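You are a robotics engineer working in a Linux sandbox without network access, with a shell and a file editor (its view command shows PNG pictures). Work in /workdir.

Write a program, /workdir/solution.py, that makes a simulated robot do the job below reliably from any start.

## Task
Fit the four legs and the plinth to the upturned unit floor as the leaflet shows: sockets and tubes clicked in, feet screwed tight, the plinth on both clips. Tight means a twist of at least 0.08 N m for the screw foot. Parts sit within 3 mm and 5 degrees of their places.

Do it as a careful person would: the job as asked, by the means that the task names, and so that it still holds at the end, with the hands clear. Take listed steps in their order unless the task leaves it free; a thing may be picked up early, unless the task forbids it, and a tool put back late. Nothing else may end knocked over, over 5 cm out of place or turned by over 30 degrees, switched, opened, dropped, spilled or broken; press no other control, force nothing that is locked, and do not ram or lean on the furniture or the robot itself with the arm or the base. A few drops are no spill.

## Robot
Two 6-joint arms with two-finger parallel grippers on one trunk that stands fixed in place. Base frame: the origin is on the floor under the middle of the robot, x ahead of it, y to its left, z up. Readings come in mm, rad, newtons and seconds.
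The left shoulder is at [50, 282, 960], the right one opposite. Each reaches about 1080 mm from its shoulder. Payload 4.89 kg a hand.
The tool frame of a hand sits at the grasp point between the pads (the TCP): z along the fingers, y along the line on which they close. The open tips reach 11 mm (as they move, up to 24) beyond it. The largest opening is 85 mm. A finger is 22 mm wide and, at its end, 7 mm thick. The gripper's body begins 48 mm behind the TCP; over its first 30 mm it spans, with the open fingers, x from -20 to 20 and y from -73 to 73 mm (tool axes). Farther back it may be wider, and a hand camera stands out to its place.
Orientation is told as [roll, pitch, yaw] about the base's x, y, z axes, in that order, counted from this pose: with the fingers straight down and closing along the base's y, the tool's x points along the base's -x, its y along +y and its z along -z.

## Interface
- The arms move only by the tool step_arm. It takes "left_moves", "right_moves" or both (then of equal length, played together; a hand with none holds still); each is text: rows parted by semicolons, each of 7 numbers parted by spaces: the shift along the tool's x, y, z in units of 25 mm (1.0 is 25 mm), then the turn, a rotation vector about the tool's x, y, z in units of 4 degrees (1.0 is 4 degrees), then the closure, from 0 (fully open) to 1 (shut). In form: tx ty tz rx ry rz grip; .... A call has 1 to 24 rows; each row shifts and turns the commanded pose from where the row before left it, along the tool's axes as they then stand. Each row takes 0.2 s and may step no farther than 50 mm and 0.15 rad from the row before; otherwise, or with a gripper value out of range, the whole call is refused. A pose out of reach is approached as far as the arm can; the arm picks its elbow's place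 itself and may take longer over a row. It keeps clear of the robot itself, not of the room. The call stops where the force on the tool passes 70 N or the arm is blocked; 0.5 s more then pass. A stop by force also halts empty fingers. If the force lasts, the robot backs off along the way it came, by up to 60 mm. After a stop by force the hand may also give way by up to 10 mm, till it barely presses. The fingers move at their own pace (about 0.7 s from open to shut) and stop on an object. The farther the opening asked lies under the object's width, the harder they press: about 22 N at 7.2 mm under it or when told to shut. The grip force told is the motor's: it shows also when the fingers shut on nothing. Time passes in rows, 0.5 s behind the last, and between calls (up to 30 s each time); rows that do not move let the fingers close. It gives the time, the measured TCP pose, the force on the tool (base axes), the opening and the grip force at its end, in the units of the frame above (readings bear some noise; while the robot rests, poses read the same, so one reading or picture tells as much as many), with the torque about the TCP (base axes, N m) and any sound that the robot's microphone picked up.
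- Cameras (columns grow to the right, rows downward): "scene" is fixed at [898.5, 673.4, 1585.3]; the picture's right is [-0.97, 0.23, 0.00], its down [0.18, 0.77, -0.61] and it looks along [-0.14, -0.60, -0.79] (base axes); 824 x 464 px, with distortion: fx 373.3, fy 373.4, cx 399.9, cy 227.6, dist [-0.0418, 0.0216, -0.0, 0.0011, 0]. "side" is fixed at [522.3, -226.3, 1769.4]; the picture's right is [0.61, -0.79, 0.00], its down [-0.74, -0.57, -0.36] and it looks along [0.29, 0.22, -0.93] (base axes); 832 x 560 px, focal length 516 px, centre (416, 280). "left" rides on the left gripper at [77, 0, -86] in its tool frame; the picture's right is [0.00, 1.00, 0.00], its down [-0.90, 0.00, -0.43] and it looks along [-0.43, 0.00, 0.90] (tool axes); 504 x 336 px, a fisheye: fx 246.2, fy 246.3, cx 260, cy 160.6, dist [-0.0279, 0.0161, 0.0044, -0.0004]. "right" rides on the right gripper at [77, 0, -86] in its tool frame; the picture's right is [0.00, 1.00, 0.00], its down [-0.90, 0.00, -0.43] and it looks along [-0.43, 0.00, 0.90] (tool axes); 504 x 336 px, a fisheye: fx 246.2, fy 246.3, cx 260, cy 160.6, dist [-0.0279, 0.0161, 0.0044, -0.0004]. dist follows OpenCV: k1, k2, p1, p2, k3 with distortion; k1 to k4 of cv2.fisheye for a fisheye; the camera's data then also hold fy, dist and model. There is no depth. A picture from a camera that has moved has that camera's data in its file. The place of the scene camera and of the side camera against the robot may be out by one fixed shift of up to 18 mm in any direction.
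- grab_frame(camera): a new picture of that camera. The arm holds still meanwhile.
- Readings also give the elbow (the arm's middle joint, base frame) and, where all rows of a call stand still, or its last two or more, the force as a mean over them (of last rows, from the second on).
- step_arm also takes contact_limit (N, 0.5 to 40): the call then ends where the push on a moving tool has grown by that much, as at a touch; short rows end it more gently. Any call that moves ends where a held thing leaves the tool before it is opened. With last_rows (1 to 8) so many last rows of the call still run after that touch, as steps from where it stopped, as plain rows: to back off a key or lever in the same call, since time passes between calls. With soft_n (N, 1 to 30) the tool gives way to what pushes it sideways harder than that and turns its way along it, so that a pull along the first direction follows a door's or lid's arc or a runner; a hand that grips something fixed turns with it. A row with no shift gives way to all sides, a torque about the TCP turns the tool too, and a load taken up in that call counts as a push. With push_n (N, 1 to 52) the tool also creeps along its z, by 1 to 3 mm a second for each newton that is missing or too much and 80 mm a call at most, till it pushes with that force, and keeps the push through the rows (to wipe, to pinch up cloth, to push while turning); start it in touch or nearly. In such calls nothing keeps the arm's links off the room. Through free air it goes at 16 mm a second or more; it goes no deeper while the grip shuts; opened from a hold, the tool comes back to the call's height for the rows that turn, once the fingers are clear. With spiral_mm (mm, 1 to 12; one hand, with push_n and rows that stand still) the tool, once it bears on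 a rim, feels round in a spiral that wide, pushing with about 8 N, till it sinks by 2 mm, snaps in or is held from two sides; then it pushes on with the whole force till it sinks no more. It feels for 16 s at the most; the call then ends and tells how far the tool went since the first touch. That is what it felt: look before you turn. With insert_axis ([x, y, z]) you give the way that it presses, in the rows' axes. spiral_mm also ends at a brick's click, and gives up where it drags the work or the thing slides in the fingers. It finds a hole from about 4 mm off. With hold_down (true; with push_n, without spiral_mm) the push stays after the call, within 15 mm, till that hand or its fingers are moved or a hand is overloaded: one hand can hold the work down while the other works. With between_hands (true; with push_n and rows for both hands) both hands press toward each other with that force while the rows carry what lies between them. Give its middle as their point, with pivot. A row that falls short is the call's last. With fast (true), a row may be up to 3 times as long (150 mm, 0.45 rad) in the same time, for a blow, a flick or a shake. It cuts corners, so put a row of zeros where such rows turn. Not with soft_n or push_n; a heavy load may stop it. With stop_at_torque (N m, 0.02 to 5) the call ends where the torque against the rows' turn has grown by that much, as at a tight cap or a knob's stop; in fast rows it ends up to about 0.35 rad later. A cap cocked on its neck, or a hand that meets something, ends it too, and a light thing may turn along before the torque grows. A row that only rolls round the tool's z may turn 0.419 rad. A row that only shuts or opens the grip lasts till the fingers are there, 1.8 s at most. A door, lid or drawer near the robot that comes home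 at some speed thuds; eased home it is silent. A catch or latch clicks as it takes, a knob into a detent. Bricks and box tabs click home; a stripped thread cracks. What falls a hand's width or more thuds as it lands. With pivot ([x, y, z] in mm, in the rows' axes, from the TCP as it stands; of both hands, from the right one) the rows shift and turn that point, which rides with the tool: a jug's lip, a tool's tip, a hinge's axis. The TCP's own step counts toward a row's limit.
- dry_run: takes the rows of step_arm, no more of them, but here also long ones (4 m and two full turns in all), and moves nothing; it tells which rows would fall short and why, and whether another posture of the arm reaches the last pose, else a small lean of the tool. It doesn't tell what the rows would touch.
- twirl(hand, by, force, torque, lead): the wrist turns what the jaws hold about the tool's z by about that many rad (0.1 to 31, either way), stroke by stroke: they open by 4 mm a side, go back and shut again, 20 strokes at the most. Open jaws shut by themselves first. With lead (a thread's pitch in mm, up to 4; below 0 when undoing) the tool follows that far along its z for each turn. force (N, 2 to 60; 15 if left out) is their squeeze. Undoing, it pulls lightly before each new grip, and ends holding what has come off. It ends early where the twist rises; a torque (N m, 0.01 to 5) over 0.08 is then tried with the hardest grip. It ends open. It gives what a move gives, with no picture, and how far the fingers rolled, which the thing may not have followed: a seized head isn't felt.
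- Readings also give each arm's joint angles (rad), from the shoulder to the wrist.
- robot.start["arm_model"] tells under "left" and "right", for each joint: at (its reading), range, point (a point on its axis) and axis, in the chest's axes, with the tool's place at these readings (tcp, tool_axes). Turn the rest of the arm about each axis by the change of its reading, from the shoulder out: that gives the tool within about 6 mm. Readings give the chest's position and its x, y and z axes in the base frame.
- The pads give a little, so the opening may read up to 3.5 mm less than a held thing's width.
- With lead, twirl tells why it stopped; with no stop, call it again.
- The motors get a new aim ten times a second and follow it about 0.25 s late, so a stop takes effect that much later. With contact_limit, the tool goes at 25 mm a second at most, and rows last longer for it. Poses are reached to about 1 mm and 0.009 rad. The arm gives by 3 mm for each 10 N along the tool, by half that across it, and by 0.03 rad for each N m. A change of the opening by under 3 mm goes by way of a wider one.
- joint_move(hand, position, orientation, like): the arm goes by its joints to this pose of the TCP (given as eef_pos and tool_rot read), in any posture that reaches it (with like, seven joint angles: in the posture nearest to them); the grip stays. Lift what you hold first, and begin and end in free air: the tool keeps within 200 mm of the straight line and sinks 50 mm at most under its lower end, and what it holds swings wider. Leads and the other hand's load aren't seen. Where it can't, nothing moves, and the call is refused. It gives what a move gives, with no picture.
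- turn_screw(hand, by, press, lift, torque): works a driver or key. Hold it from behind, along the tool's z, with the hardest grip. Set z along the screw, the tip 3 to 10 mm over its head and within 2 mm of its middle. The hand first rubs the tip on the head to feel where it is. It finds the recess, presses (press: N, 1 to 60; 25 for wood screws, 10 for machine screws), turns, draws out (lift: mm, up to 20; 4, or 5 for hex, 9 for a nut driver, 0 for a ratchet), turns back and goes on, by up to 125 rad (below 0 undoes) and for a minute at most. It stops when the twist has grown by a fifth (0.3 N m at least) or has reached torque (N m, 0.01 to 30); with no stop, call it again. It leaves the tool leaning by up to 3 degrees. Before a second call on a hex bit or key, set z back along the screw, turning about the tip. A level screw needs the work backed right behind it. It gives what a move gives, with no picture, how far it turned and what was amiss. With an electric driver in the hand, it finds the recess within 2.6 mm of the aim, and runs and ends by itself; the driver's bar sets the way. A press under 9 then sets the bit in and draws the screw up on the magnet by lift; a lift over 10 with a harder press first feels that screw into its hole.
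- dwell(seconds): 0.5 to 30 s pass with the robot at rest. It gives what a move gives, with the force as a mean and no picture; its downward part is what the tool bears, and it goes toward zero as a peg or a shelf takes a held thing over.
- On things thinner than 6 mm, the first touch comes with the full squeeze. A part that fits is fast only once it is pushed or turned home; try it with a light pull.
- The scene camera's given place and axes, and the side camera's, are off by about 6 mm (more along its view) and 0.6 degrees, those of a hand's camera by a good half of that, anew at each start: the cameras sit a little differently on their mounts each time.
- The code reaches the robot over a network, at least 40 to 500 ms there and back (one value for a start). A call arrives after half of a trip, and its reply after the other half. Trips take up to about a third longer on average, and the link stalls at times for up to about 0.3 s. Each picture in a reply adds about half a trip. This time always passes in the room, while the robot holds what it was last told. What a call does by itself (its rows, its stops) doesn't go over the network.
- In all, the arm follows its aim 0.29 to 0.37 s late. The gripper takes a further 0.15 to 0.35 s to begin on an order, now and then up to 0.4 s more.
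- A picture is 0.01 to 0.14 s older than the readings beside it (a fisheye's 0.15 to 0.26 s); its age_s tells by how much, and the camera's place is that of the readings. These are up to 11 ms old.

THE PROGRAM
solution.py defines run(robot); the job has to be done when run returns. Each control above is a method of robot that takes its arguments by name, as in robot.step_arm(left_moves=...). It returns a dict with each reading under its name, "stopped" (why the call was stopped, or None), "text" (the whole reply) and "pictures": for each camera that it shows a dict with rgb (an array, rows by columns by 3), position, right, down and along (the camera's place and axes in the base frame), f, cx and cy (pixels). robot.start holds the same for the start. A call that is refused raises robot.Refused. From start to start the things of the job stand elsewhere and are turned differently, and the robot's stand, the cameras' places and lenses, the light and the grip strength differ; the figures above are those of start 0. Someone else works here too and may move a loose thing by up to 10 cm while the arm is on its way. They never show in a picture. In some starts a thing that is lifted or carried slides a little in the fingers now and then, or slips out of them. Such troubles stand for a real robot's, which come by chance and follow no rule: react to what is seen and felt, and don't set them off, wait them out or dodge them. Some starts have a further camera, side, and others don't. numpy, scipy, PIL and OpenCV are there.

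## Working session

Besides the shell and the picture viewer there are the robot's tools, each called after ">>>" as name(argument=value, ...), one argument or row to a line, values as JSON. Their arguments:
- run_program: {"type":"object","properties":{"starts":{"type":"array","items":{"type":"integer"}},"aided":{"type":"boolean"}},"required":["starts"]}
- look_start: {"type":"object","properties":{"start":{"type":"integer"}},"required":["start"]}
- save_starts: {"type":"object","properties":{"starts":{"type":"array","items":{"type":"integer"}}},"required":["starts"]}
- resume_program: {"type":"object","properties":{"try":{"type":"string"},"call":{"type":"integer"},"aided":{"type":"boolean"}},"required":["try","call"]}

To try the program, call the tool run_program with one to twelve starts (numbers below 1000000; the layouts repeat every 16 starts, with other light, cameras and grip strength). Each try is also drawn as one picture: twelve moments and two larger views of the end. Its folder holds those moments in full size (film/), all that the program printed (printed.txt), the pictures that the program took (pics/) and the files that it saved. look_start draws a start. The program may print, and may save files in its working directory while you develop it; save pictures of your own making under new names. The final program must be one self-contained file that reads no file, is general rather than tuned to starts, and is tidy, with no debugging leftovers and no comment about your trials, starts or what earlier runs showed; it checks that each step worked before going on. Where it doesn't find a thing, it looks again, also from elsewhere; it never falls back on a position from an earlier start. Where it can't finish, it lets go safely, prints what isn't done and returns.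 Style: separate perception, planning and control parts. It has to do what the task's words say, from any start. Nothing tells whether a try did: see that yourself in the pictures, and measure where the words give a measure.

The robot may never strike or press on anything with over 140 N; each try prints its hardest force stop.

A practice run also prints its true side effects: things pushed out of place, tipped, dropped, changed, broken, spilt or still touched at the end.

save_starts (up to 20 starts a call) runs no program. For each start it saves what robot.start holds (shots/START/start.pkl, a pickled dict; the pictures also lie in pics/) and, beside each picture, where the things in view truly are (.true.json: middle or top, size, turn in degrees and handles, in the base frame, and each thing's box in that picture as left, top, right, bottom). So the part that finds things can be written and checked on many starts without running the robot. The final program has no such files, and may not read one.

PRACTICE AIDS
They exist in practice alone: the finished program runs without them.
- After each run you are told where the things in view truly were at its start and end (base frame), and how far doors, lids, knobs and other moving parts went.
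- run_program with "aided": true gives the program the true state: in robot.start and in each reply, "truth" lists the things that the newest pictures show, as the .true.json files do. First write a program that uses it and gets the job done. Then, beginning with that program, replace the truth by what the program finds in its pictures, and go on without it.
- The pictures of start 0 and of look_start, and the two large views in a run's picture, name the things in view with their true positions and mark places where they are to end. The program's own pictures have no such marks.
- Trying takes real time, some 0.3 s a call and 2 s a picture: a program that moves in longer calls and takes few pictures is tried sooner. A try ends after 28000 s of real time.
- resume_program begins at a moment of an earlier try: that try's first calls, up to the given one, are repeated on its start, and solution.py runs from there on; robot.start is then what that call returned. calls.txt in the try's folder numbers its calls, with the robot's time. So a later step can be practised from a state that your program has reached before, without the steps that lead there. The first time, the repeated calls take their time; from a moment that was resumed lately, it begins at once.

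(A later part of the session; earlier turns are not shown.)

```bash
cd /workdir; cat dev/src/40_plan.py
```

```text
# ======================================================================================
# Planning
# ======================================================================================

ROW_SHIFT, ROW_TURN, ROW_ROLL = 45.0, 0.14, 0.38        # the most that one row is asked to do
YAWS = np.arange(0, 360, 15) * DEG
LEANS = np.arange(-56, 57, 8) * DEG
PAD_POINT, PAD_HALF_WIDTH = 13.0, 11.0                  # a part is pinched this far back from the tips
ROOMS = (16.0, 8.0)                                     # opening to spare round a part, ample and scant
WIDTH = {SOCKET: 46.0, TUBE: 37.0, FOOT: 56.0, CLIP: 46.0, PLINTH: 16.0}
PINCH_LEVEL = {SOCKET: 0.0, TUBE: 88.0, FOOT: 39.0, CLIP: 0.0, PLINTH: 128.0}
TIPS_ABOVE = {SOCKET: 18.0, TUBE: 0.0, FOOT: 0.0, CLIP: 3.0, PLINTH: 0.0}
# A part that lies on its head is pinched elsewhere: (width, level).
HEAD_DOWN_PINCH = {SOCKET: (58.0, 14.0), TUBE: (37.0, 30.0), FOOT: (42.0, 13.0), CLIP: (46.0, 4.0)}


@dataclass
class Grasp:
    """A way to hold a part: the tool's pose in the part's frame, the width pinched and the room left round it."""
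    hand: Arm
    shape: Shape
    tool: np.ndarray
    width: float
    room: float
    cost: float
    source: np.ndarray = None       # where the part can be put back
    tries: int = 0                  # how often fitting it has been tried in this hold
    square: np.ndarray = None       # for a skewed pinch of the plinth, the tool's pose once that has come square

    @property
    def opening(self):
        return self.width + self.room

    def held(self, place):
        return Thing(self.shape, place @ inverse(self.tool))

    @property
    def spheres(self):
        """The hand together with points on the part."""
        points = carry(inverse(self.tool), self.shape.rim[::3])
        return np.vstack([hand_spheres(self.opening), np.pad(points, ((0, 0), (0, 1)))])


def line(start, end, step=ROW_SHIFT, angle=ROW_TURN):
    """Poses along the straight way from start (left out) to end, one for each row."""
    vector = rotation_between(start, end)
    count = int(max(1, np.ceil(apart(start, end) / step), np.ceil(np.linalg.norm(vector) / angle)))
    shares = np.arange(1, count + 1)[:, None] / count
    axes = start[:3, :3] @ Rotation.from_rotvec(shares * vector).as_matrix()
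    return list(frame(axes, start[:3, 3] + shares * (end[:3, 3] - start[:3, 3])))


def through(poses, step=ROW_SHIFT):
    return [pose for start, end in zip(poses, poses[1:]) for pose in line(start, end, step)]


# ---- keeping clear

def gaps_to(things, table, centres, radii):
    """The smallest gap between each set of spheres and the things or the table; told up to 40 mm.

    The heights of the table and of the flat boards on it are well known, so gaps to them count threefold.
    """
    gaps = np.minimum(3 * (centres[..., 2] - radii - table), 40)
    for thing in things:
        near = length(centres - thing.middle) - radii < thing.shape.size + 40
        gap = thing.distance(centres[near]) - np.broadcast_to(radii, near.shape)[near]
        gaps[near] = np.minimum(gaps[near], gap * (3 if thing.shape.holes else 1))
    return gaps.min(-1)


def clearance(arm, poses, hand, world):
    """The gap that is left at each pose of a move, over whatever low things may lie unseen on the table."""
    return gaps_to(world.things() + arm.partner, world.table + 25, *arm.spheres(poses, hand))


def rate(arm, poses, way, hand, world, part, touched):
    """What it costs to take or leave a part with the tool at each of the poses; infinite where it can't be done.

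    The tool goes off by the straight way and then upward. It may come very near the touched things.
    The part, if one is given, has to come clear along the same way.
    """
    slack = np.minimum(arm.slack(poses), arm.slack(frame(origin=way) @ poses))
    gap, things = np.where(slack > 5, 40.0, 0.0), world.things(touched) + arm.partner
    for share, height in ((0, 0), (1, 0), (1, 50), (1, 120), (0.33, 0), (0.66, 0), (1, 25), (1, 85), (1, 160)):
        live = np.flatnonzero(gap > 2.5)
        if not len(live):
            break
        station = arm.pulled_in(frame(origin=share * way + height * Z) @ poses[live])
        spheres = arm.spheres(station, hand)
        gap[live] = np.minimum(gap[live], gaps_to(things, world.table, *spheres))
        gap[live] *= gaps_to(touched, world.table, *spheres) > 0.8
        if height and part:
            load = carry(part.pose, part.shape.rim[::4])
            gap[live] *= gaps_to(things, world.table, load + (station - poses[live])[:, None, :3, 3], 0) > 0
    _, out, _, _, splay, roll = arm.posture(poses).T
    cost = ramp(slack, 45, 5) + 2.5 * ramp(gap, 16, 2.5) + (splay / 0.9) ** 2 + 0.3 * (roll / 3) ** 4 + out / 2000
    for tried in world.tried:
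        alike = length(poses[:, :3, :3] - tried[:3, :3]).max(1) < 0.45
        cost += 2.0 * alike * (length(poses[:, :3, 3] - tried[:3, 3]) < 25)
    return np.where(gap > 2.5, cost, np.inf)


def swing(arm, start, end):
    """Rows from start to end along which the posture changes evenly."""
    first, last = arm.posture(start), arm.posture(end)
    rough = arm.pose(np.linspace(first, last, 9))
    need = max(max(apart(a, b) / ROW_SHIFT, length(rotation_between(a, b)) / ROW_TURN)
               for a, b in zip(rough, rough[1:]))
    return list(arm.pose(np.linspace(first, last, int(8.2 * need) + 2))[1:])


def climb(arm, pose, height):
    """Poses straight up from pose to the height, drawn in where the arm's reach ends."""
    rise = max(height - pose[2, 3], 0)
    return list(arm.pulled_in(raised(pose, np.linspace(0, rise, int(np.ceil(rise / 38)) + 1))))


def plan_travel(arm, start, end, hand, world):
    """A way from start to end: up, across at the lowest height that is clear, and down."""
    best, widest = None, 3.0
    for height in max(start[2, 3], end[2, 3]) + np.arange(0, 330, 30):
        up, down = climb(arm, start, height), climb(arm, end, height)[::-1]
        across = swing(arm, up[-1], down[0])
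        dense = np.array(through([up[-1]] + across, 15))
        gap = clearance(arm, dense, hand, world).min()
        if gap > widest + 2:
            best, widest = up[1:] + across + down[1:], gap
        if widest > 20:
            break
    if best is None:
        raise Failure("no clear way for the arm")
    return through([start] + best)


def plan_views(arms, point, world, count, height=270.0):
    """Tool poses, count for each arm, from which its camera sees the point from far-apart sides."""
    yaw, lean, aim = lattice(YAWS, np.arange(-16, 41, 8) * DEG, (0.0, 0.35)).reshape(-1, 3).T
    turned = tool_pose((0, 0, 0), yaw, lean)
    camera = turned @ CAMERA_ON_TOOL
    rays = camera[:, :3, 2] - aim[:, None] * camera[:, :3, 1]
    level = world.table + height + camera[:, 2, 3]
    eyes = point - rays * ((point[2] - level) / np.minimum(rays[:, 2], -0.1))[:, None]
    plans, taken = [], []
    for arm in arms:
        poses = arm.pulled_in(frame(turned[:, :3, :3], eyes - camera[:, :3, 3]), 12)
        seen_from = poses @ CAMERA_ON_TOOL
        sight = unit(point - seen_from[:, :3, 3])
        merit = 250 / length(point - seen_from[:, :3, 3])
        merit *= (np.sum(sight * unit(rays), 1) > 0.96) & (sight[:, 2] < -0.5)
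        merit *= (arm.slack(poses) > 5) * (clearance(arm, poses, hand_spheres(FULL_OPENING), world) > 25)
        for thing in world.things():
            if thing.distance(point[None])[0] > 1:
                merit *= thing.entry(point, seen_from[:, :3, 3] - point) > 1
        merit *= (arm.posture(poses)[:, 1] > 220) & (abs(arm.posture(poses)[:, 5]) < 2.7)
        chosen = []
        for _ in range(count):
            fresh = np.min([np.minimum(length(sight - other), 0.7) for other in taken] + [np.full(len(sight), 0.7)], 0)
            if (merit * fresh).max() > 0.06:
                chosen.append(np.argmax(merit * fresh))
                taken.append(sight[chosen[-1]])
        plans += [(arm, poses[index]) for index in sorted(chosen, key=lambda index: arm.posture(poses[index])[5])]
    return plans


# ---- taking a part and putting it on a leg

def pinch(shape, yaw, lean):
    """Tool poses in a part's frame that pinch it across its axis."""
    corner = PAD_POINT * np.cos(lean) + PAD_HALF_WIDTH * abs(np.sin(lean))
    width, level = WIDTH[shape], np.maximum(PINCH_LEVEL[shape], TIPS_ABOVE[shape] + corner)
    if np.min(np.abs(lean)) > 100 * DEG:
        width, level = HEAD_DOWN_PINCH[shape]
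    return shift(0, 0, level) @ tool_pose((0, 0, 0), yaw, lean) @ shift(0, 0, PAD_POINT - finger_tip(width))


def way_off(part):
    """The straight way by which open fingers come clear of a part."""
    if slant(part.pose) > STANDING:
        return 45 * Z
    return part.pose[:3, 2] * {TUBE: 62, PLINTH: 45}.get(part.shape, 36)


def rate_pinches(arm, part, world, room, leans=LEANS):
    """The grasps of a part for each of YAWS and leans, with what it costs to take it so."""
    yaw, lean = lattice(YAWS, leans).reshape(-1, 2).T
    width = HEAD_DOWN_PINCH[part.shape][0] if abs(leans).min() > 100 * DEG else WIDTH[part.shape]
    tools = pinch(part.shape, yaw, lean)
    poses = part.pose @ tools
    cost = rate(arm, poses, way_off(part), hand_spheres(width + room, width), world, part, [part])
    steep = np.maximum(np.arccos(np.clip(-poses[:, 2, 2], -1, 1)), abs(lean) * (abs(lean) < 60 * DEG))
    cost += (steep / 0.9) ** 2 + 0.4 * steep + 1.5 * (room < ROOMS[0]) + abs(poses[:, 2, 1])
    if part.shape is CLIP:
        shut = hand_spheres(width)
        cost += 2.0 * (abs(np.sin(yaw)) < np.cos(35 * DEG))
        cost[(part.distance(carry(poses, shut[:, :3])) - shut[:, 3]).min(1) < -0.5] = np.inf
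        cost[abs(np.sin(yaw)) < np.cos(62 * DEG)] = np.inf
    return [Grasp(arm, part.shape, tool, width, room, each) for tool, each in zip(tools, cost)]


def rate_mounts(arm, shape, tools, leg, world, opening):
    """Cost of bringing a part to its leg with each tool pose (in the part's frame), and how far short it is let go.

    A foot is let go on top of its thread, and a clip as far down the tube as the hand can follow it.
    """
    heights = {CLIP: (1, 20, 38), FOOT: (THREAD,)}.get(shape, (0,))
    hand, costs = hand_spheres(opening, WIDTH[shape]), []
    for height in heights:
        part = Thing(shape, raised(world.seated(shape, leg), height))
        way = max(ENTRY[shape] + 12 - height, way_off(part)[2]) * Z
        touched = world.leg(leg) + [other for other in world.stock(shape) if world.leg_under(other) == leg]
        costs.append(rate(arm, part.pose @ tools, way, hand, world, part, touched) + height / 60)
    return np.min(costs, 0), np.take(heights, np.argmin(costs, 0))


def spin_cost(shape, spin):
    """A clip is best put on well short of facing outward, as tightening the foot turns it on clockwise."""
    return 0.2 * ((spin - 127 * DEG) % (2 * np.pi)) * (shape is CLIP)


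def plan_fitting(arms, parts, leg, world):
    """The (part, grasp) by which one of the parts goes to the leg in one carry most easily; None if none can."""
    shape, plans = parts[0].shape, []
    tools = pinch(shape, *lattice(YAWS, LEANS).reshape(-1, 2).T)
    for arm in arms:
        mount = rate_mounts(arm, shape, tools, leg, world, WIDTH[shape] + ROOMS[0])[0].reshape(len(YAWS), len(LEANS))
        mount = np.min([np.roll(mount, -steps, 0) + spin_cost(shape, spin) for steps, spin in enumerate(YAWS)], 0)
        for part, room in itertools.product(parts, ROOMS) if np.isfinite(mount).any() else ():
            for grasp, extra in zip(rate_pinches(arm, part, world, room), mount.ravel()):
                grasp.cost += extra
                plans.append((part, grasp))
    return min((plan for plan in plans if np.isfinite(plan[1].cost)), key=lambda plan: plan[1].cost, default=None)


def plan_mount(grasp, leg, world):
    """The pose, in the panel's frame, in which the held part is let go on the leg."""
    arm, seat = grasp.hand, world.seat(grasp.shape, leg)
    angles = np.arange(0, 360, 7.5) * DEG
    spins = turn(Z, angles)
    costs, heights = rate_mounts(arm, grasp.shape, spins @ grasp.tool, leg, world, grasp.opening)
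    costs += spin_cost(grasp.shape, angles)
    costs += 0.1 * abs(arm.posture(world.panel.pose @ seat @ spins @ grasp.tool) - arm.posture(arm.place))[:, 5]
    if not np.isfinite(costs).any():
        raise Failure(f"the {grasp.shape.name} cannot reach its place as it is held")
    return raised(seat, heights[costs.argmin()]) @ spins[costs.argmin()]


@dataclass
class Strokes:
    """How a hand turns a foot: leaning by lean, clockwise from the yaw first to the yaw last."""
    hand: Arm
    seat: np.ndarray
    lean: float
    first: float
    last: float

    def at(self, yaw, level=0.0):
        return raised(self.seat, level) @ pinch(FOOT, yaw, self.lean)

    def arc(self, start, end, levels=(0.0, 0.0), step=ROW_ROLL):
        count = int(abs(end - start) / min(step, ROW_TURN if self.lean else ROW_ROLL)) + 2
        return list(self.at(np.linspace(start, end, count), np.linspace(*levels, count)))

    @property
    def yaw(self):
        middle = (self.first + self.last) / 2
        return middle + wrap(heading(inverse(self.seat) @ self.hand.place @ TOOL_DOWN) - middle)


def plan_strokes(arms, leg, world):
    """The way to turn a leg's foot in the longest strokes."""
    seat = world.seated(FOOT, leg)
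    foot, hand, plans = Thing(FOOT, raised(seat, THREAD)), hand_spheres(WIDTH[FOOT] + ROOMS[0]), []
    for arm, lean in itertools.product(arms, np.array([0, 6, 12, 18, 26, 34]) * DEG):
        yaws = arm.posture(seat @ TOOL_DOWN)[0] - heading(seat) + np.arange(18, -19, -1) * 7.5 * DEG
        clear = np.isfinite(rate(arm, foot.pose @ pinch(FOOT, yaws, lean), 32 * Z, hand, world, foot, world.leg(leg)))
        runs, count = ndimage.label(clear)
        stroke = yaws[runs == 1 + np.bincount(runs)[1:].argmax()] if count else yaws[:1]
        if stroke[0] - stroke[-1] > 85 * DEG:
            ease = (stroke[0] - stroke[-1]) * (3 if lean == 0 else 1 - lean) + 0.3 * (apart(arm.place, seat) < 150)
            plans.append((ease + arm.slack(seat @ TOOL_DOWN) / 1000, Strokes(arm, seat, lean, stroke[0], stroke[-1])))
    if not plans:
        raise Failure("no arm reaches a foot to turn it")
    return max(plans, key=lambda plan: plan[0])[1]


# ---- putting a part down for a while

def free_spots(world, part, keep_clear):
    """The best few places on the table to put a part, and what each costs; keep_clear are spheres to stay off."""
    points = bench_grid(world.table + 10, 20, BENCH).reshape(-1, 3)
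    points = points[inside(world.work_area, points) > -10]
    room = np.min([thing.distance(points) for thing in world.things([part])], 0)
    cost = 2 * ramp(room, 130, 45) + ramp(points[:, 0], 700, 950) + abs(points[:, 1] - world.panel.pose[1, 3]) / 500
    cost += length(points - part.middle) / 1500
    cost[room <= (75 if slant(part.pose) > STANDING else 45)] = np.inf
    for x, y, _, radius in keep_clear:
        cost[length(points[:, :2] - (x, y)) < radius + 45] = np.inf
    spots = []
    while len(spots) < 8 and np.isfinite(cost).any():
        spots.append((points[cost.argmin()], cost.min()))
        cost[length(points - spots[-1][0]) < 70] = np.inf
    return spots


def plan_set_down(grasp, part, world, keep_clear=()):
    """Where to leave a held part, upright if it can be and else on its side: (cost, its pose)."""
    turned = tool_pose((0, 0, 0), *lattice(YAWS, np.arange(-56, 57, 4) * DEG).reshape(-1, 2).T)
    poses = turned @ inverse(grasp.tool)
    tilts = slant(poses)
    sides = [tilt * DEG for tilt, _ in RESTS[part.shape] if 60 < tilt < 120]
    topples = (5 if part.shape is TUBE else 30) * DEG
    rest = 0 if tilts.min() < topples else min(sides[0], 60 * DEG) if part.shape is CLIP else sides[0]
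    fitting = abs(tilts - rest) < abs(tilts - rest).min() + 1 * DEG
    poses, turned = poses[fitting], turned[fitting]
    rims = carry(poses, part.shape.rim)
    poses[:, :3, 3] -= np.column_stack([rims.mean(1)[:, :2], rims[..., 2].min(1)])
    facing = 0.5 * (1 + poses[:, 0, 2]) if rest else abs(poses[:, 1, 1]) * (part.shape is CLIP)
    hand, best = hand_spheres(grasp.opening, grasp.width), (np.inf, None)
    for spot, extra in free_spots(world, part, keep_clear):
        placed = shift(*spot[:2], world.table + 0.5) @ poses
        cost = rate(grasp.hand, placed @ grasp.tool, 60 * Z, hand, world, Thing(part.shape, placed[0]), [part])
        cost += extra + facing + 2 * rest + abs(tilts - rest).min() * 4
        if cost.min() < best[0]:
            best = cost.min(), placed[cost.argmin()]
    return best


def all_grasps(arms, part, world):
    """The cheapest feasible grasp of a part for each arm and lean, the cheapest first."""
    families = [LEANS]
    if slant(part.pose) > STANDING:
        families += [np.array([-90, -75, 75, 90]) * DEG, np.array([-150, -135, -120, 120, 135, 150]) * DEG]
    grasps = []
    for arm, leans in itertools.product(arms, families):
        options = [rate_pinches(arm, part, world, room, leans) for room in ROOMS]
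        for index in range(len(leans)):
            grasps.append(min((grasp for each in options for grasp in each[index::len(leans)]), key=lambda g: g.cost))
    return sorted((grasp for grasp in grasps if np.isfinite(grasp.cost)), key=lambda grasp: grasp.cost)


def plan_relay(arms, part, world, keep_clear=()):
    """The (part, grasp, pose) that takes a part to a better place or a better way up; None if there is none."""
    def steepness(grasp):
        return max(np.arccos(-grasp.tool[2, 2]) - LEANS.max() - 0.01, 0)

    plans = []
    for grasp in sorted(all_grasps(arms, part, world), key=lambda grasp: grasp.cost + 3 * (steepness(grasp) > 0))[:10]:
        cost, pose = plan_set_down(grasp, part, world, keep_clear)
        if pose is not None:
            plans.append((grasp.cost + cost, (part, grasp, pose)))
        if len(plans) == 4:
            break
    return min(plans, key=lambda plan: plan[0])[1] if plans else None


def plan_way_clear(arms, parts, world):
    """A relay of one of the parts or, where none can be taken, of a part that is in the way; None if neither."""
    for part in parts:
        if plan := plan_relay(arms, part, world):
            return plan
    options = []
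    for part in parts:
        alone = copy.copy(world)
        alone.loose = [part] + world.stock(PLINTH)
        for grasp in all_grasps(arms, part, alone):
            poses = raised(part.pose @ grasp.tool, np.array([0, 40, 80]))
            centres, radii = grasp.hand.spheres(poses, hand_spheres(grasp.opening))
            blockers = [other for other in world.loose
                        if other not in alone.loose and (other.distance(centres) - radii).min() < 8]
            low = centres[0, :, 2] - radii < world.table + 135
            options.append((len(blockers) + grasp.cost, blockers, np.column_stack([centres[0], radii])[low]))
    for _, blockers, corridor in sorted(options, key=lambda option: option[0])[:3]:
        for blocker in blockers:
            if plan := plan_relay(arms, blocker, world, corridor):
                return plan
    return None


# ---- the plinth

PLINTH_READY = shift(0, 10, 31) @ PLINTH_SEAT       # clear of the tongues, the pockets just above them
PLINTH_RUN_IN = 300.0                               # it comes in lengthways, in front of the legs
SKEWED_DEPTH = 15.0                                 # how far the fingers of a skewed pinch reach past its top edge
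TIP_OUT = ((3.7, 0), (3.7, 14), (7, 18), (11, 22), (14, 29))    # (degrees, mm up) that its stand allows


def plinth_pinches(steepest=52, offsets=(-20, -10, 0, 10, 20), depths=(0, 12)):
    """Tool poses in the plinth's frame that pinch its top edge, and what each costs; a deep pinch is the safer."""
    leans = np.arange(-steepest, steepest + 1, 4) * DEG
    depth, offset, yaw, lean = lattice(depths, offsets, (0, np.pi), leans).reshape(-1, 4).T
    effort = abs(offset) / 25 + (lean / 0.9) ** 2 + 0.4 * abs(lean) + (max(depths) - depth) / 12
    return shift(offset, 0, -depth) @ pinch(PLINTH, yaw, lean), effort


def skewed(tool, angle):
    """A square pinch of the plinth, turned so that one pad lies on the top edge and the other's tip on the face."""
    side, half = np.sign(angle), WIDTH[PLINTH] / 2
    edge = shift(0, side * half, 2 * PLINTH.middle[2])
    spread = (half + (SKEWED_DEPTH + 3) / 2 * abs(np.sin(angle))) / np.cos(angle) - half
    return edge @ turn(X, angle) @ shift(0, -side * spread, 0) @ inverse(edge) @ tool


def plan_plinth(arms, plinth, world):
    """The grasp that takes the plinth from where it stands onto the clips; None if there is none.

    Where it stands too far off to be pinched squarely, the pinch is skewed as little as will do.
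    """
    width, seat = WIDTH[PLINTH], world.seated(PLINTH, None)
    way = (world.panel.pose @ PLINTH_READY - seat)[:3, 3]
    for size in np.arange(0, 46, 3) * DEG:
        tools, effort = plinth_pinches(28, (0,), (0,)) if size else plinth_pinches()
        if size:
            tools = raised(tools, 2 * PLINTH.middle[2] - PINCH_LEVEL[PLINTH] + PAD_POINT - SKEWED_DEPTH)
        plans, room = [], ROOMS[0] + 36 * np.sin(size)
        for arm, skew in itertools.product(arms, {-size, size}):
            turned, hand = skewed(tools, skew), hand_spheres(width + room, width)
            cost = -arm.slack(plinth.pose @ turned) / 3 if skew else effort.copy()
            cost += rate(arm, plinth.pose @ turned, way_off(plinth), hand, world, plinth, [plinth])
            cost += rate(arm, seat @ tools, way, hand_spheres(width + ROOMS[0], width), world, None, [plinth])
            square = tools[cost.argmin()] if skew else None
            plans.append(Grasp(arm, PLINTH, turned[cost.argmin()], width, room, cost.min(), square=square))
        if np.isfinite(min(plan.cost for plan in plans)):
            return min(plans, key=lambda plan: plan.cost)
    return None


def plan_tip_out(plinth, grasp):
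    """Tool poses that ease the plinth up in its stand and tip it toward the arm, till a skewed pinch is square.

    A skewed pinch bears little, so it is at all times as square as the arm's reach lets it be.
    """
    stations, side = [], np.sign(grasp.tool[1, 2])
    tools = skewed(grasp.square, side * np.arange(0, 46, 0.5) * DEG)
    for tilt, rise in TIP_OUT:
        poses = raised(plinth.pose, rise) @ turn(X, side * tilt * DEG) @ tools
        stations.append(poses[np.argmax(grasp.hand.slack(poses) > 2)])
    return stations


def plan_run_in(grasp, world):
    """Tool poses along which the held plinth comes in front of the legs, from whichever side is clearer."""
    ways, share = [], np.linspace(1, 0, 16)
    for side in (-1, 1):
        aside = shift(side * PLINTH_RUN_IN * share, 6 * ramp(share, 0, 0.2), 10 * ramp(share, 0, 0.5))
        poses = world.panel.pose @ aside @ PLINTH_READY @ grasp.tool
        slack = grasp.hand.slack(poses)
        gap = clearance(grasp.hand, poses, grasp.spheres, world).min()
        ways.append((min(gap, slack.min()) + slack[0] / 1000, poses))
    room, poses = max(ways, key=lambda way: way[0])
    if room < 1:
        raise Failure("no clear way for the plinth to the legs")
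    return list(poses)


# ---- bringing the panel within reach

MOST_SHIFT, MOST_TURN = 38.0, 22 * DEG      # the panel stays this near to where it was laid
DRAG_RADIUS = 110.0                         # the mean lever of the friction under the panel


def dragged(pose, leg, steps):
    """The panel's poses, for each of the directions, as it is dragged step by step by one socket."""
    poses = []
    for step in steps:
        lever = carry(pose, np.array([[*PANEL.holes[leg], 0]]))[..., 0, :] - pose[..., :3, 3]
        across = np.cross(Z, lever)
        spin = np.sum(across * step, -1) / (DRAG_RADIUS ** 2 + length(lever) ** 2)
        middle = pose[..., :3, 3] + step - spin[..., None] * across
        pose = frame(origin=middle) @ turn(Z, spin) @ frame(pose[..., :3, :3])
        poses.append(pose)
    return np.array(poses)


def plan_drag(arms, world):
    """A (leg, grasp, offset) that brings the plinth's seat nearer to the arm that fetches it; None if none helps."""
    plinth, panel = world.stock(PLINTH)[0], world.panel.pose
    plan = plan_plinth(arms, plinth, world.finished(panel))
    tools = plinth_pinches(36, depths=(0,))[0]
    arm = max(arms, key=lambda arm: arm.slack(plinth.pose @ tools).max())
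    tools = tools[arm.slack(plinth.pose @ tools) > 5][::3]
    if (plan and plan.cost < 3 and plan.square is None) or not len(tools):
        return None

    def worth(poses):
        return np.minimum(arm.slack((poses @ PLINTH_READY)[..., None, :, :] @ tools).max(-1), 30)

    directions = np.stack([np.cos(YAWS), np.sin(YAWS), 0 * YAWS], -1)
    rim, drags = PANEL.rim[PANEL.rim[:, 2] == -18][::2] + 9 * Z, []
    for leg in range(4):
        poses = dragged(panel, leg, [6 * directions] * 12)
        change = inverse(world.first_place) @ poses
        gaps = [thing.distance(carry(poses, rim)).min(-1) - min(thing.distance(carry(panel, rim)).min() - 1, 12)
                for thing in world.things([world.panel, *world.fitted.values()])]
        allowed = (np.min(gaps, 0) > 0) & (length(change[..., :3, 3]) < MOST_SHIFT) & (abs(heading(change)) < MOST_TURN)
        gain = (worth(poses) - worth(panel) - 0.3 * np.arange(12)[:, None]) * np.logical_and.accumulate(allowed)
        step, way = np.unravel_index(gain.argmax(), gain.shape)
        drags.append((gain.max(), leg, 6 * (step + 1) * directions[way]))
    for gain, leg, offset in sorted(drags, key=lambda drag: -drag[0]):
        socket = world.fitted[SOCKET, leg]
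        for grasp in all_grasps(arms, socket, world) if gain > 8 else ():
            end = frame(origin=offset) @ socket.pose @ grasp.tool
            if np.isfinite(rate(grasp.hand, end[None], 36 * Z, hand_spheres(grasp.opening), world, None, [socket])[0]):
                return leg, grasp, offset
    return None
```

```bash
cd /workdir; grep -n "clip" runs/038_start1149/log.txt | head -30 | cut -c1-220; echo; grep -n "clip" runs/038_start1250/log.txt | head -30| cut -c1-220
```

```text
94:[245 t461] STEP fit the clip of leg 1
95:[245 t461] PICK clip [ 892. -150.  735.] T2 right lean 32 cost 4.1 open 62.0
96:[249 t475]   see True clip at [ 887. -146.  735.] T2
97:[252 t478]   see True clip at [ 887. -146.  734.] T2
98:[256 t484]   see True clip at [ 887. -146.  734.] T2
100:[261 t492]   held clip at [825. 178. 907.] T0 -> clip at [825. 178. 907.] T0
101:[266 t502] STEP fit the clip of leg 2
102:[266 t502] PICK clip [ 846. -231.  736.] T2 right lean 8 cost 3.5 open 62.0
103:[269 t510]   see True clip at [ 848. -238.  736.] T2
104:[272 t514]   see True clip at [ 848. -238.  736.] T2
105:[276 t519]   see True clip at [ 848. -238.  735.] T2
107:[282 t533]   held clip at [820.  -4. 907.] T0 -> clip at [820.  -4. 907.] T0
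108:[287 t542] SAYS Setback: the clip is not to be seen on its leg
111:[304 t588]    onleg clip 0 (np.float64(0.71), 'clip at [824. 178. 784.] T0')
113:[304 t588]    onleg clip 1 None
114:[304 t588]    onleg clip 1 None
121:[335 t674]    onleg clip 0 (np.float64(0.72), 'clip at [824. 178. 784.] T0')
123:[335 t674]    onleg clip 1 None
128:[358 t706] STEP fit the clip of leg 2
131:[374 t753]    onleg clip 0 (np.float64(0.69), 'clip at [824. 178. 784.] T0')
133:[374 t753]    onleg clip 1 None
138:[397 t786] STEP fit the clip of leg 2
141:[413 t832]    onleg clip 0 (np.float64(0.77), 'clip at [824. 178. 784.] T0')
143:[413 t832]    onleg clip 1 None
148:[436 t865] STEP fit the clip of leg 2
151:[452 t912]    onleg clip 0 (np.float64(0.74), 'clip at [824. 178. 784.] T0')
153:[452 t912]    onleg clip 1 None
158:[475 t944] STEP fit the clip of leg 2
161:[491 t991]    onleg clip 0 (np.float64(0.76), 'clip at [824. 178. 784.] T0')
163:[491 t991]    onleg clip 1 None

95:[248 t468] STEP fit the clip of leg 2
96:[248 t468] PICK clip [ 866. -188.  736.] T4 right lean 8 cost 2.9 open 62.0
97:[252 t480]   see True clip at [ 859. -189.  736.] T4
98:[255 t484]   see True clip at [ 859. -189.  736.] T4
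99:[259 t489]   see True clip at [ 859. -189.  736.] T4
101:[264 t497]   held clip at [850. -81. 907.] T0 -> clip at [850. -81. 907.] T0
105:[270 t518] STEP fit the clip of leg 1
106:[270 t518] PICK clip [ 964. -287.  736.] T1 right lean 24 cost 4.3 open 62.0
107:[273 t523]   see True clip at [ 958. -287.  736.] T1
108:[277 t527]   see True clip at [ 958. -287.  735.] T1
109:[281 t532]   see True clip at [ 958. -287.  735.] T1
111:[286 t541]   held clip at [878.  99. 906.] T0 -> clip at [878.  99. 906.] T0
112:[291 t550] SAYS Setback: the clip is not to be seen on its leg
115:[307 t593]    onleg clip 0 None
116:[307 t593]    onleg clip 0 None
118:[307 t593]    onleg clip 1 (np.float64(0.75), 'clip at [850. -81. 784.] T0')
125:[335 t674]    onleg clip 0 None
127:[335 t674]    onleg clip 1 (np.float64(0.72), 'clip at [850. -81. 784.] T0')
132:[358 t706] STEP fit the clip of leg 1
135:[373 t749]    onleg clip 0 None
137:[373 t749]    onleg clip 1 (np.float64(0.66), 'clip at [850. -81. 784.] T0')
142:[396 t781] STEP fit the clip of leg 1
145:[411 t822]    onleg clip 0 None
147:[411 t822]    onleg clip 1 (np.float64(0.74), 'clip at [850. -81. 785.] T0')
152:[434 t854] STEP fit the clip of leg 1
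155:[449 t896]    onleg clip 0 None
157:[449 t896]    onleg clip 1 (np.float64(0.7), 'clip at [850. -81. 784.] T0')
162:[472 t928] STEP fit the clip of leg 1
165:[487 t970]    onleg clip 0 None
167:[487 t970]    onleg clip 1 (np.float64(0.74), 'clip at [850. -81. 784.] T0')
```

```bash
cd /workdir; sed -n 92,112p runs/038_start1149/log.txt | cut -c1-250; sed -n 275,290p runs/038_start1149/calls.txt | cut -c1-400; ls runs/038_start1149; ls runs/038_start1149/pics | sed -n 95,125p; cat dev/hooks.py
```

```text
[241 t455]   press [681.3  -5.5 842. ] [-0.8 -0.1  1.8] 36.4
[242 t457]   feel 4.0 False [ 0.59 -0.25  0.  ] [-0.3 -0.3 -0.1]
[245 t461] STEP fit the clip of leg 1
[245 t461] PICK clip [ 892. -150.  735.] T2 right lean 32 cost 4.1 open 62.0
[249 t475]   see True clip at [ 887. -146.  735.] T2
[252 t478]   see True clip at [ 887. -146.  734.] T2
[256 t484]   see True clip at [ 887. -146.  734.] T2
[261 t492]   panel True panel at [756.  87. 730.] T0
[261 t492]   held clip at [825. 178. 907.] T0 -> clip at [825. 178. 907.] T0
[266 t502] STEP fit the clip of leg 2
[266 t502] PICK clip [ 846. -231.  736.] T2 right lean 8 cost 3.5 open 62.0
[269 t510]   see True clip at [ 848. -238.  736.] T2
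[272 t514]   see True clip at [ 848. -238.  736.] T2
[276 t519]   see True clip at [ 848. -238.  735.] T2
[282 t533]   panel True panel at [756.  87. 730.] T0
[282 t533]   held clip at [820.  -4. 907.] T0 -> clip at [820.  -4. 907.] T0
[287 t542] SAYS Setback: the clip is not to be seen on its leg
[304 t588]   panel True panel at [756.  87. 730.] T0
[304 t588]    onleg tube 0 (np.float64(0.84), 'tube at [832. 180. 807.] T0')
[304 t588]    onleg clip 0 (np.float64(0.71), 'clip at [824. 178. 784.] T0')
[304 t588]    onleg tube 1 (np.float64(0.67), 'tube at [825. -10. 806.] T0')
275 518.8 s step_arm
276 519.0 s grab_frame
277 520.9 s step_arm
278 523.2 s step_arm
279 528.9 s step_arm
280 531.4 s step_arm
281 532.7 s step_arm
282 533.0 s grab_frame
283 534.6 s step_arm
284 538.2 s step_arm
285 539.7 s step_arm
286 541.9 s step_arm
287 542.2 s grab_frame
288 543.8 s step_arm
289 545.3 s step_arm
290 549.0 s step_arm
calls.txt
ck102.pkl
ck124.pkl
ck156.pkl
ck181.pkl
ck202.pkl
ck224.pkl
ck245.pkl
ck266.pkl
ck358.pkl
ck38.pkl
ck397.pkl
ck436.pkl
ck475.pkl
ck514.pkl
ck553.pkl
ck591.pkl
ck60.pkl
ck630.pkl
ck669.pkl
ck708.pkl
ck747.pkl
ck786.pkl
ck81.pkl
ck824.pkl
film
film.png
log.txt
pics
printed.txt
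solution.py
173_right.json
173_right.png
176_right.json
176_right.png
178_right.json
178_right.png
182_left.json
182_left.png
184_left.json
184_left.png
187_left.json
187_left.png
193_left.json
193_left.png
197_left.json
197_left.png
201_left.json
201_left.png
208_left.json
208_left.png
214_left.json
214_left.png
218_left.json
218_left.png
221_left.json
221_left.png
225_left.json
225_left.png
231_left.json
231_left.png
237_left.json


# ---------------- dev hooks
import pickle as _pk, time as _tm, traceback as _tb
np.set_printoptions(precision=2, suppress=True, linewidth=200)
_log = open('log.txt', 'w'); _S = {'truth': {}, 'calls': 0, 't': 0}
def note(*a):
    print(f"[{_S['calls']} t{_S['t']:.0f}]", *a, file=_log, flush=True)
class _Spy:
    def __init__(s, r): s.r = r; s.Refused = r.Refused; s.start = r.start
    def __getattr__(s, n):
        f = getattr(s.r, n)
        def g(**k):
            out = f(**k); _S['calls'] += 1; _S['t'] = out.get('t', _S['t'])
            if out.get('truth') and n == 'grab_frame': _S['truth'] = out['truth']
            if out.get('stopped') or out.get('heard') or 'out of reach' in out.get('text', ''):
                note('  !', str(out.get('stopped'))[:90], '|', out.get('heard'), '| REACH' * ('out of reach' in out['text']))
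            return out
        return g
def _err(part):
    c = carry(part.pose, np.array([[0, 7, 15.] if part.shape is CLIP else [0, -4, 70.]]))[0] if part.shape in (CLIP, PLINTH) else part.middle
    ts = [t for t in _S['truth'] if t['name'].split()[-1] == part.shape.name]
    if not ts: return f'{part.shape.name} at {c.round()} T{slant(part.pose)/DEG:.0f}'
    t = min(ts, key=lambda t: length(c - t['centre']))
    y = f" dyaw{wrap(heading(part.pose) - t['yaw'] * DEG) / DEG:.1f}" if part.shape in (CLIP, PANEL, PLINTH) else ''
    return f"{part.shape.name} {c.round()} err{(c - t['centre']).round(1)} T{slant(part.pose)/DEG:.0f}/{t['tilt']}{y}"
def _wrap(owner, name, after=None, before=None):
    f = owner[name] if isinstance(owner, dict) else getattr(owner, name)
    def g(*a, **k):
        if before: before(*a, **k)
        out = f(*a, **k)
        if after: after(out, *a, **k)
        return out
    if isinstance(owner, dict): owner[name] = g
    else: setattr(owner, name, g)
G = globals()
_wrap(Scout, 'survey', lambda o, s: note('survey', _err(s.world.panel), len(s.world.loose), [_err(p) for p in s.world.loose if p.merit < .55]))
_wrap(Fitter, 'reach_for', before=lambda s, p, g: note('PICK', p.shape.name, p.middle.round(), f'T{slant(p.pose)/DEG:.0f}', g.hand.name, 'lean', round(np.arcsin(-g.tool[2, 0]) / DEG), 'cost', round(g.cost, 1), 'open', g.opening))
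_wrap(G, 'follow_part', lambda o, p, v, w: note('  see', o, _err(p)))
_wrap(G, 'follow_panel', lambda o, v, w, *a: note('  panel', o, _err(w.panel)))
_wrap(G, 'follow_held', lambda o, p, t, *a: note('  held', _err(p), '->', _err(Thing(p.shape, o)).split('err')[-1]))
_wrap(Hand, 'press', lambda o, h, *a: note('  press', h.place[:3, 3].round(1), h.read('wrist_force'), h.opening))
_wrap(Scout, 'look_again', lambda o, s, p: note('  again', p.round(), [s.missing(k) for k in STOCK], [_err(q) for q in s.world.loose if length(q.middle - p) < 250 and (slant(q.pose) > .1 or q.merit < .6)]))
_wrap(Scout, 'search', lambda o, s: note('  search', [s.missing(k) for k in STOCK], [_err(q) for q in s.world.loose if slant(q.pose) > .1]))
_wrap(Scout, 'check_panel', lambda o, s: note('  checked', _err(s.world.panel), ' '.join(k.name[0] + str(l) for k, l in s.world.fitted)))
_wrap(G, 'find_on_leg', lambda o, k, l, *a: note('   onleg', k.name, l, o and (round(o.merit, 2), _err(o))))
_wrap(G, 'follow_plinth', lambda o, p, *a: note('  plinth', _err(p), '->', o is not None and _err(Thing(PLINTH, o))))
_wrap(G, 'follow_held_plinth', lambda o, p, t, v, *a: note('  heldplinth', len(v), _err(p), '->', o is not None and (_err(Thing(PLINTH, o)), (o - p.pose)[:3, 3].round(1))))
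_wrap(G, 'plinth_sunk', lambda o, *a: note('  sunk', round(o, 1)))
_wrap(G, 'plan_drag', lambda o, *a: o and note('DRAG', o[0], o[2]))
_wrap(G, 'seek_panel', lambda o, v, w: note('  seek', o, _err(w.panel), apart(w.panel.pose, w.first_place), heading(inverse(w.first_place) @ w.panel.pose) / DEG))
_wrap(Fitter, 'set_down', before=lambda s, h, p=None: note('SETDOWN', h.grasp.shape.name, p is not None and p[:3, 3].round()))
_wrap(Hand, 'feel', lambda o, h, p, l=6, *a: l < 5 and note('  feel', l, o, (h.place - p)[:3, 3], h.read('wrist_force')))
def _ck(s, *a):
    if s.world is None or s.world.work_area is None or s.carrier: return
    save_state(f"ck{_S['calls']}.pkl", s.world, [h.camera for h in s.hands], {k: getattr(s, k) for k in ('tight', 'faced', 'drags_left', 'sweeps')} | {'active': s.active.name, 'closure': [h.closure for h in s.hands]})
_wrap(Fitter, 'do', before=lambda s, *a: (_ck(s), note('STEP', next(s.open_steps())[0])))
def _end(o, s):
    T = {(t['name'], tuple(t['centre'])): t for c in ('scene', 'side') if c in s.link.robot.start['pictures'] for t in s.link.robot.grab_frame(camera=c).get('truth') or []}
    P = [t for t in T.values() if t['name'][-5:] == 'panel']
    if not P: return
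    P = shift(*P[0]['centre']) @ turn(Z, P[0]['yaw'] * DEG) @ shift(0, 0, 9); out = []
    for t in T.values():
        k = t['name'].split()[-1]; c = carry(inverse(P), np.array([t['centre']], float))[0]
        if k in ('socket', 'tube', 'foot', 'clip'):
            c[:2] -= min(PANEL.holes, key=lambda h: length(c[:2] - h)); c -= {'socket': (0, 0, 9), 'tube': (0, 0, 67.5), 'foot': (0, 0, 130), 'clip': (0, 7, 45)}[k]
        elif k == 'plinth': c -= (0, 113, 70)
        else: continue
        out.append(f"{k[0]}{c.round(1)}T{t['tilt']}" + (f"y{wrap(t['yaw'] * DEG - heading(P)) / DEG:.0f}" if k in ('clip', 'plinth') else ''))
    note('FINAL', ' '.join(sorted(out)))
_wrap(Fitter, 'stand_down', _end)
RESUME = None
_init = Fitter.__init__
def _resume(s, robot):
    _init(s, robot)
    if RESUME and robot.start['t'] > 1:
        s.world, extra = load_state(RESUME, [h.camera for h in s.hands]); _S['calls'] = int(RESUME.split('ck')[-1][:-4])
        s.active = s.hands[extra.pop('active') == 'right']
        for h, c in zip(s.hands, extra.pop('closure')): h.closure = c
        vars(s).update(extra)
Fitter.__init__ = _resume
def _clips(o, s, *a):
    _S['truth'] = s.hands[0].link.robot.grab_frame(camera='scene').get('truth') or []
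    note('  true', [(t['name'][-4:], t['centre'], t['yaw'], t['tilt']) for t in _S['truth'] if t['name'][-4:] in ('clip', 'foot', 'anel') and t['centre'][2] > 760])
_TW = []
_wrap(Fitter, 'turn_foot', lambda o, s, st, *a: _TW.append(f"{o / DEG:.0f}:{st.hand.read('moment')[2] * 100:.0f}"))
_wrap(Fitter, 'leave_foot', lambda o, s, st: (note('  turns', st.hand.name, round(st.lean / DEG), *_TW), _TW.clear()))
_wrap(Fitter, 'clip_angle', lambda o, s, leg, h: note('  clip', round(o / DEG, 1), _err(s.world.fitted[CLIP, leg])))
_run, _print = run, print
def print(*a, **k):
    if not k: note('SAYS', *a)
    _print(*a, **k)
def run(robot):
    try: _run(_Spy(robot))
    except Exception: note('CRASH', _tb.format_exc())
    note('END')
_wrap(Hand, 'bear_down', lambda o, h, *a: _TW.append(f"bear{h.read('wrist_force')[2]:.0f}"))
_wrap(G, 'clip_is_askew', lambda o, l, *a: o and note('  ASKEW', l))
```

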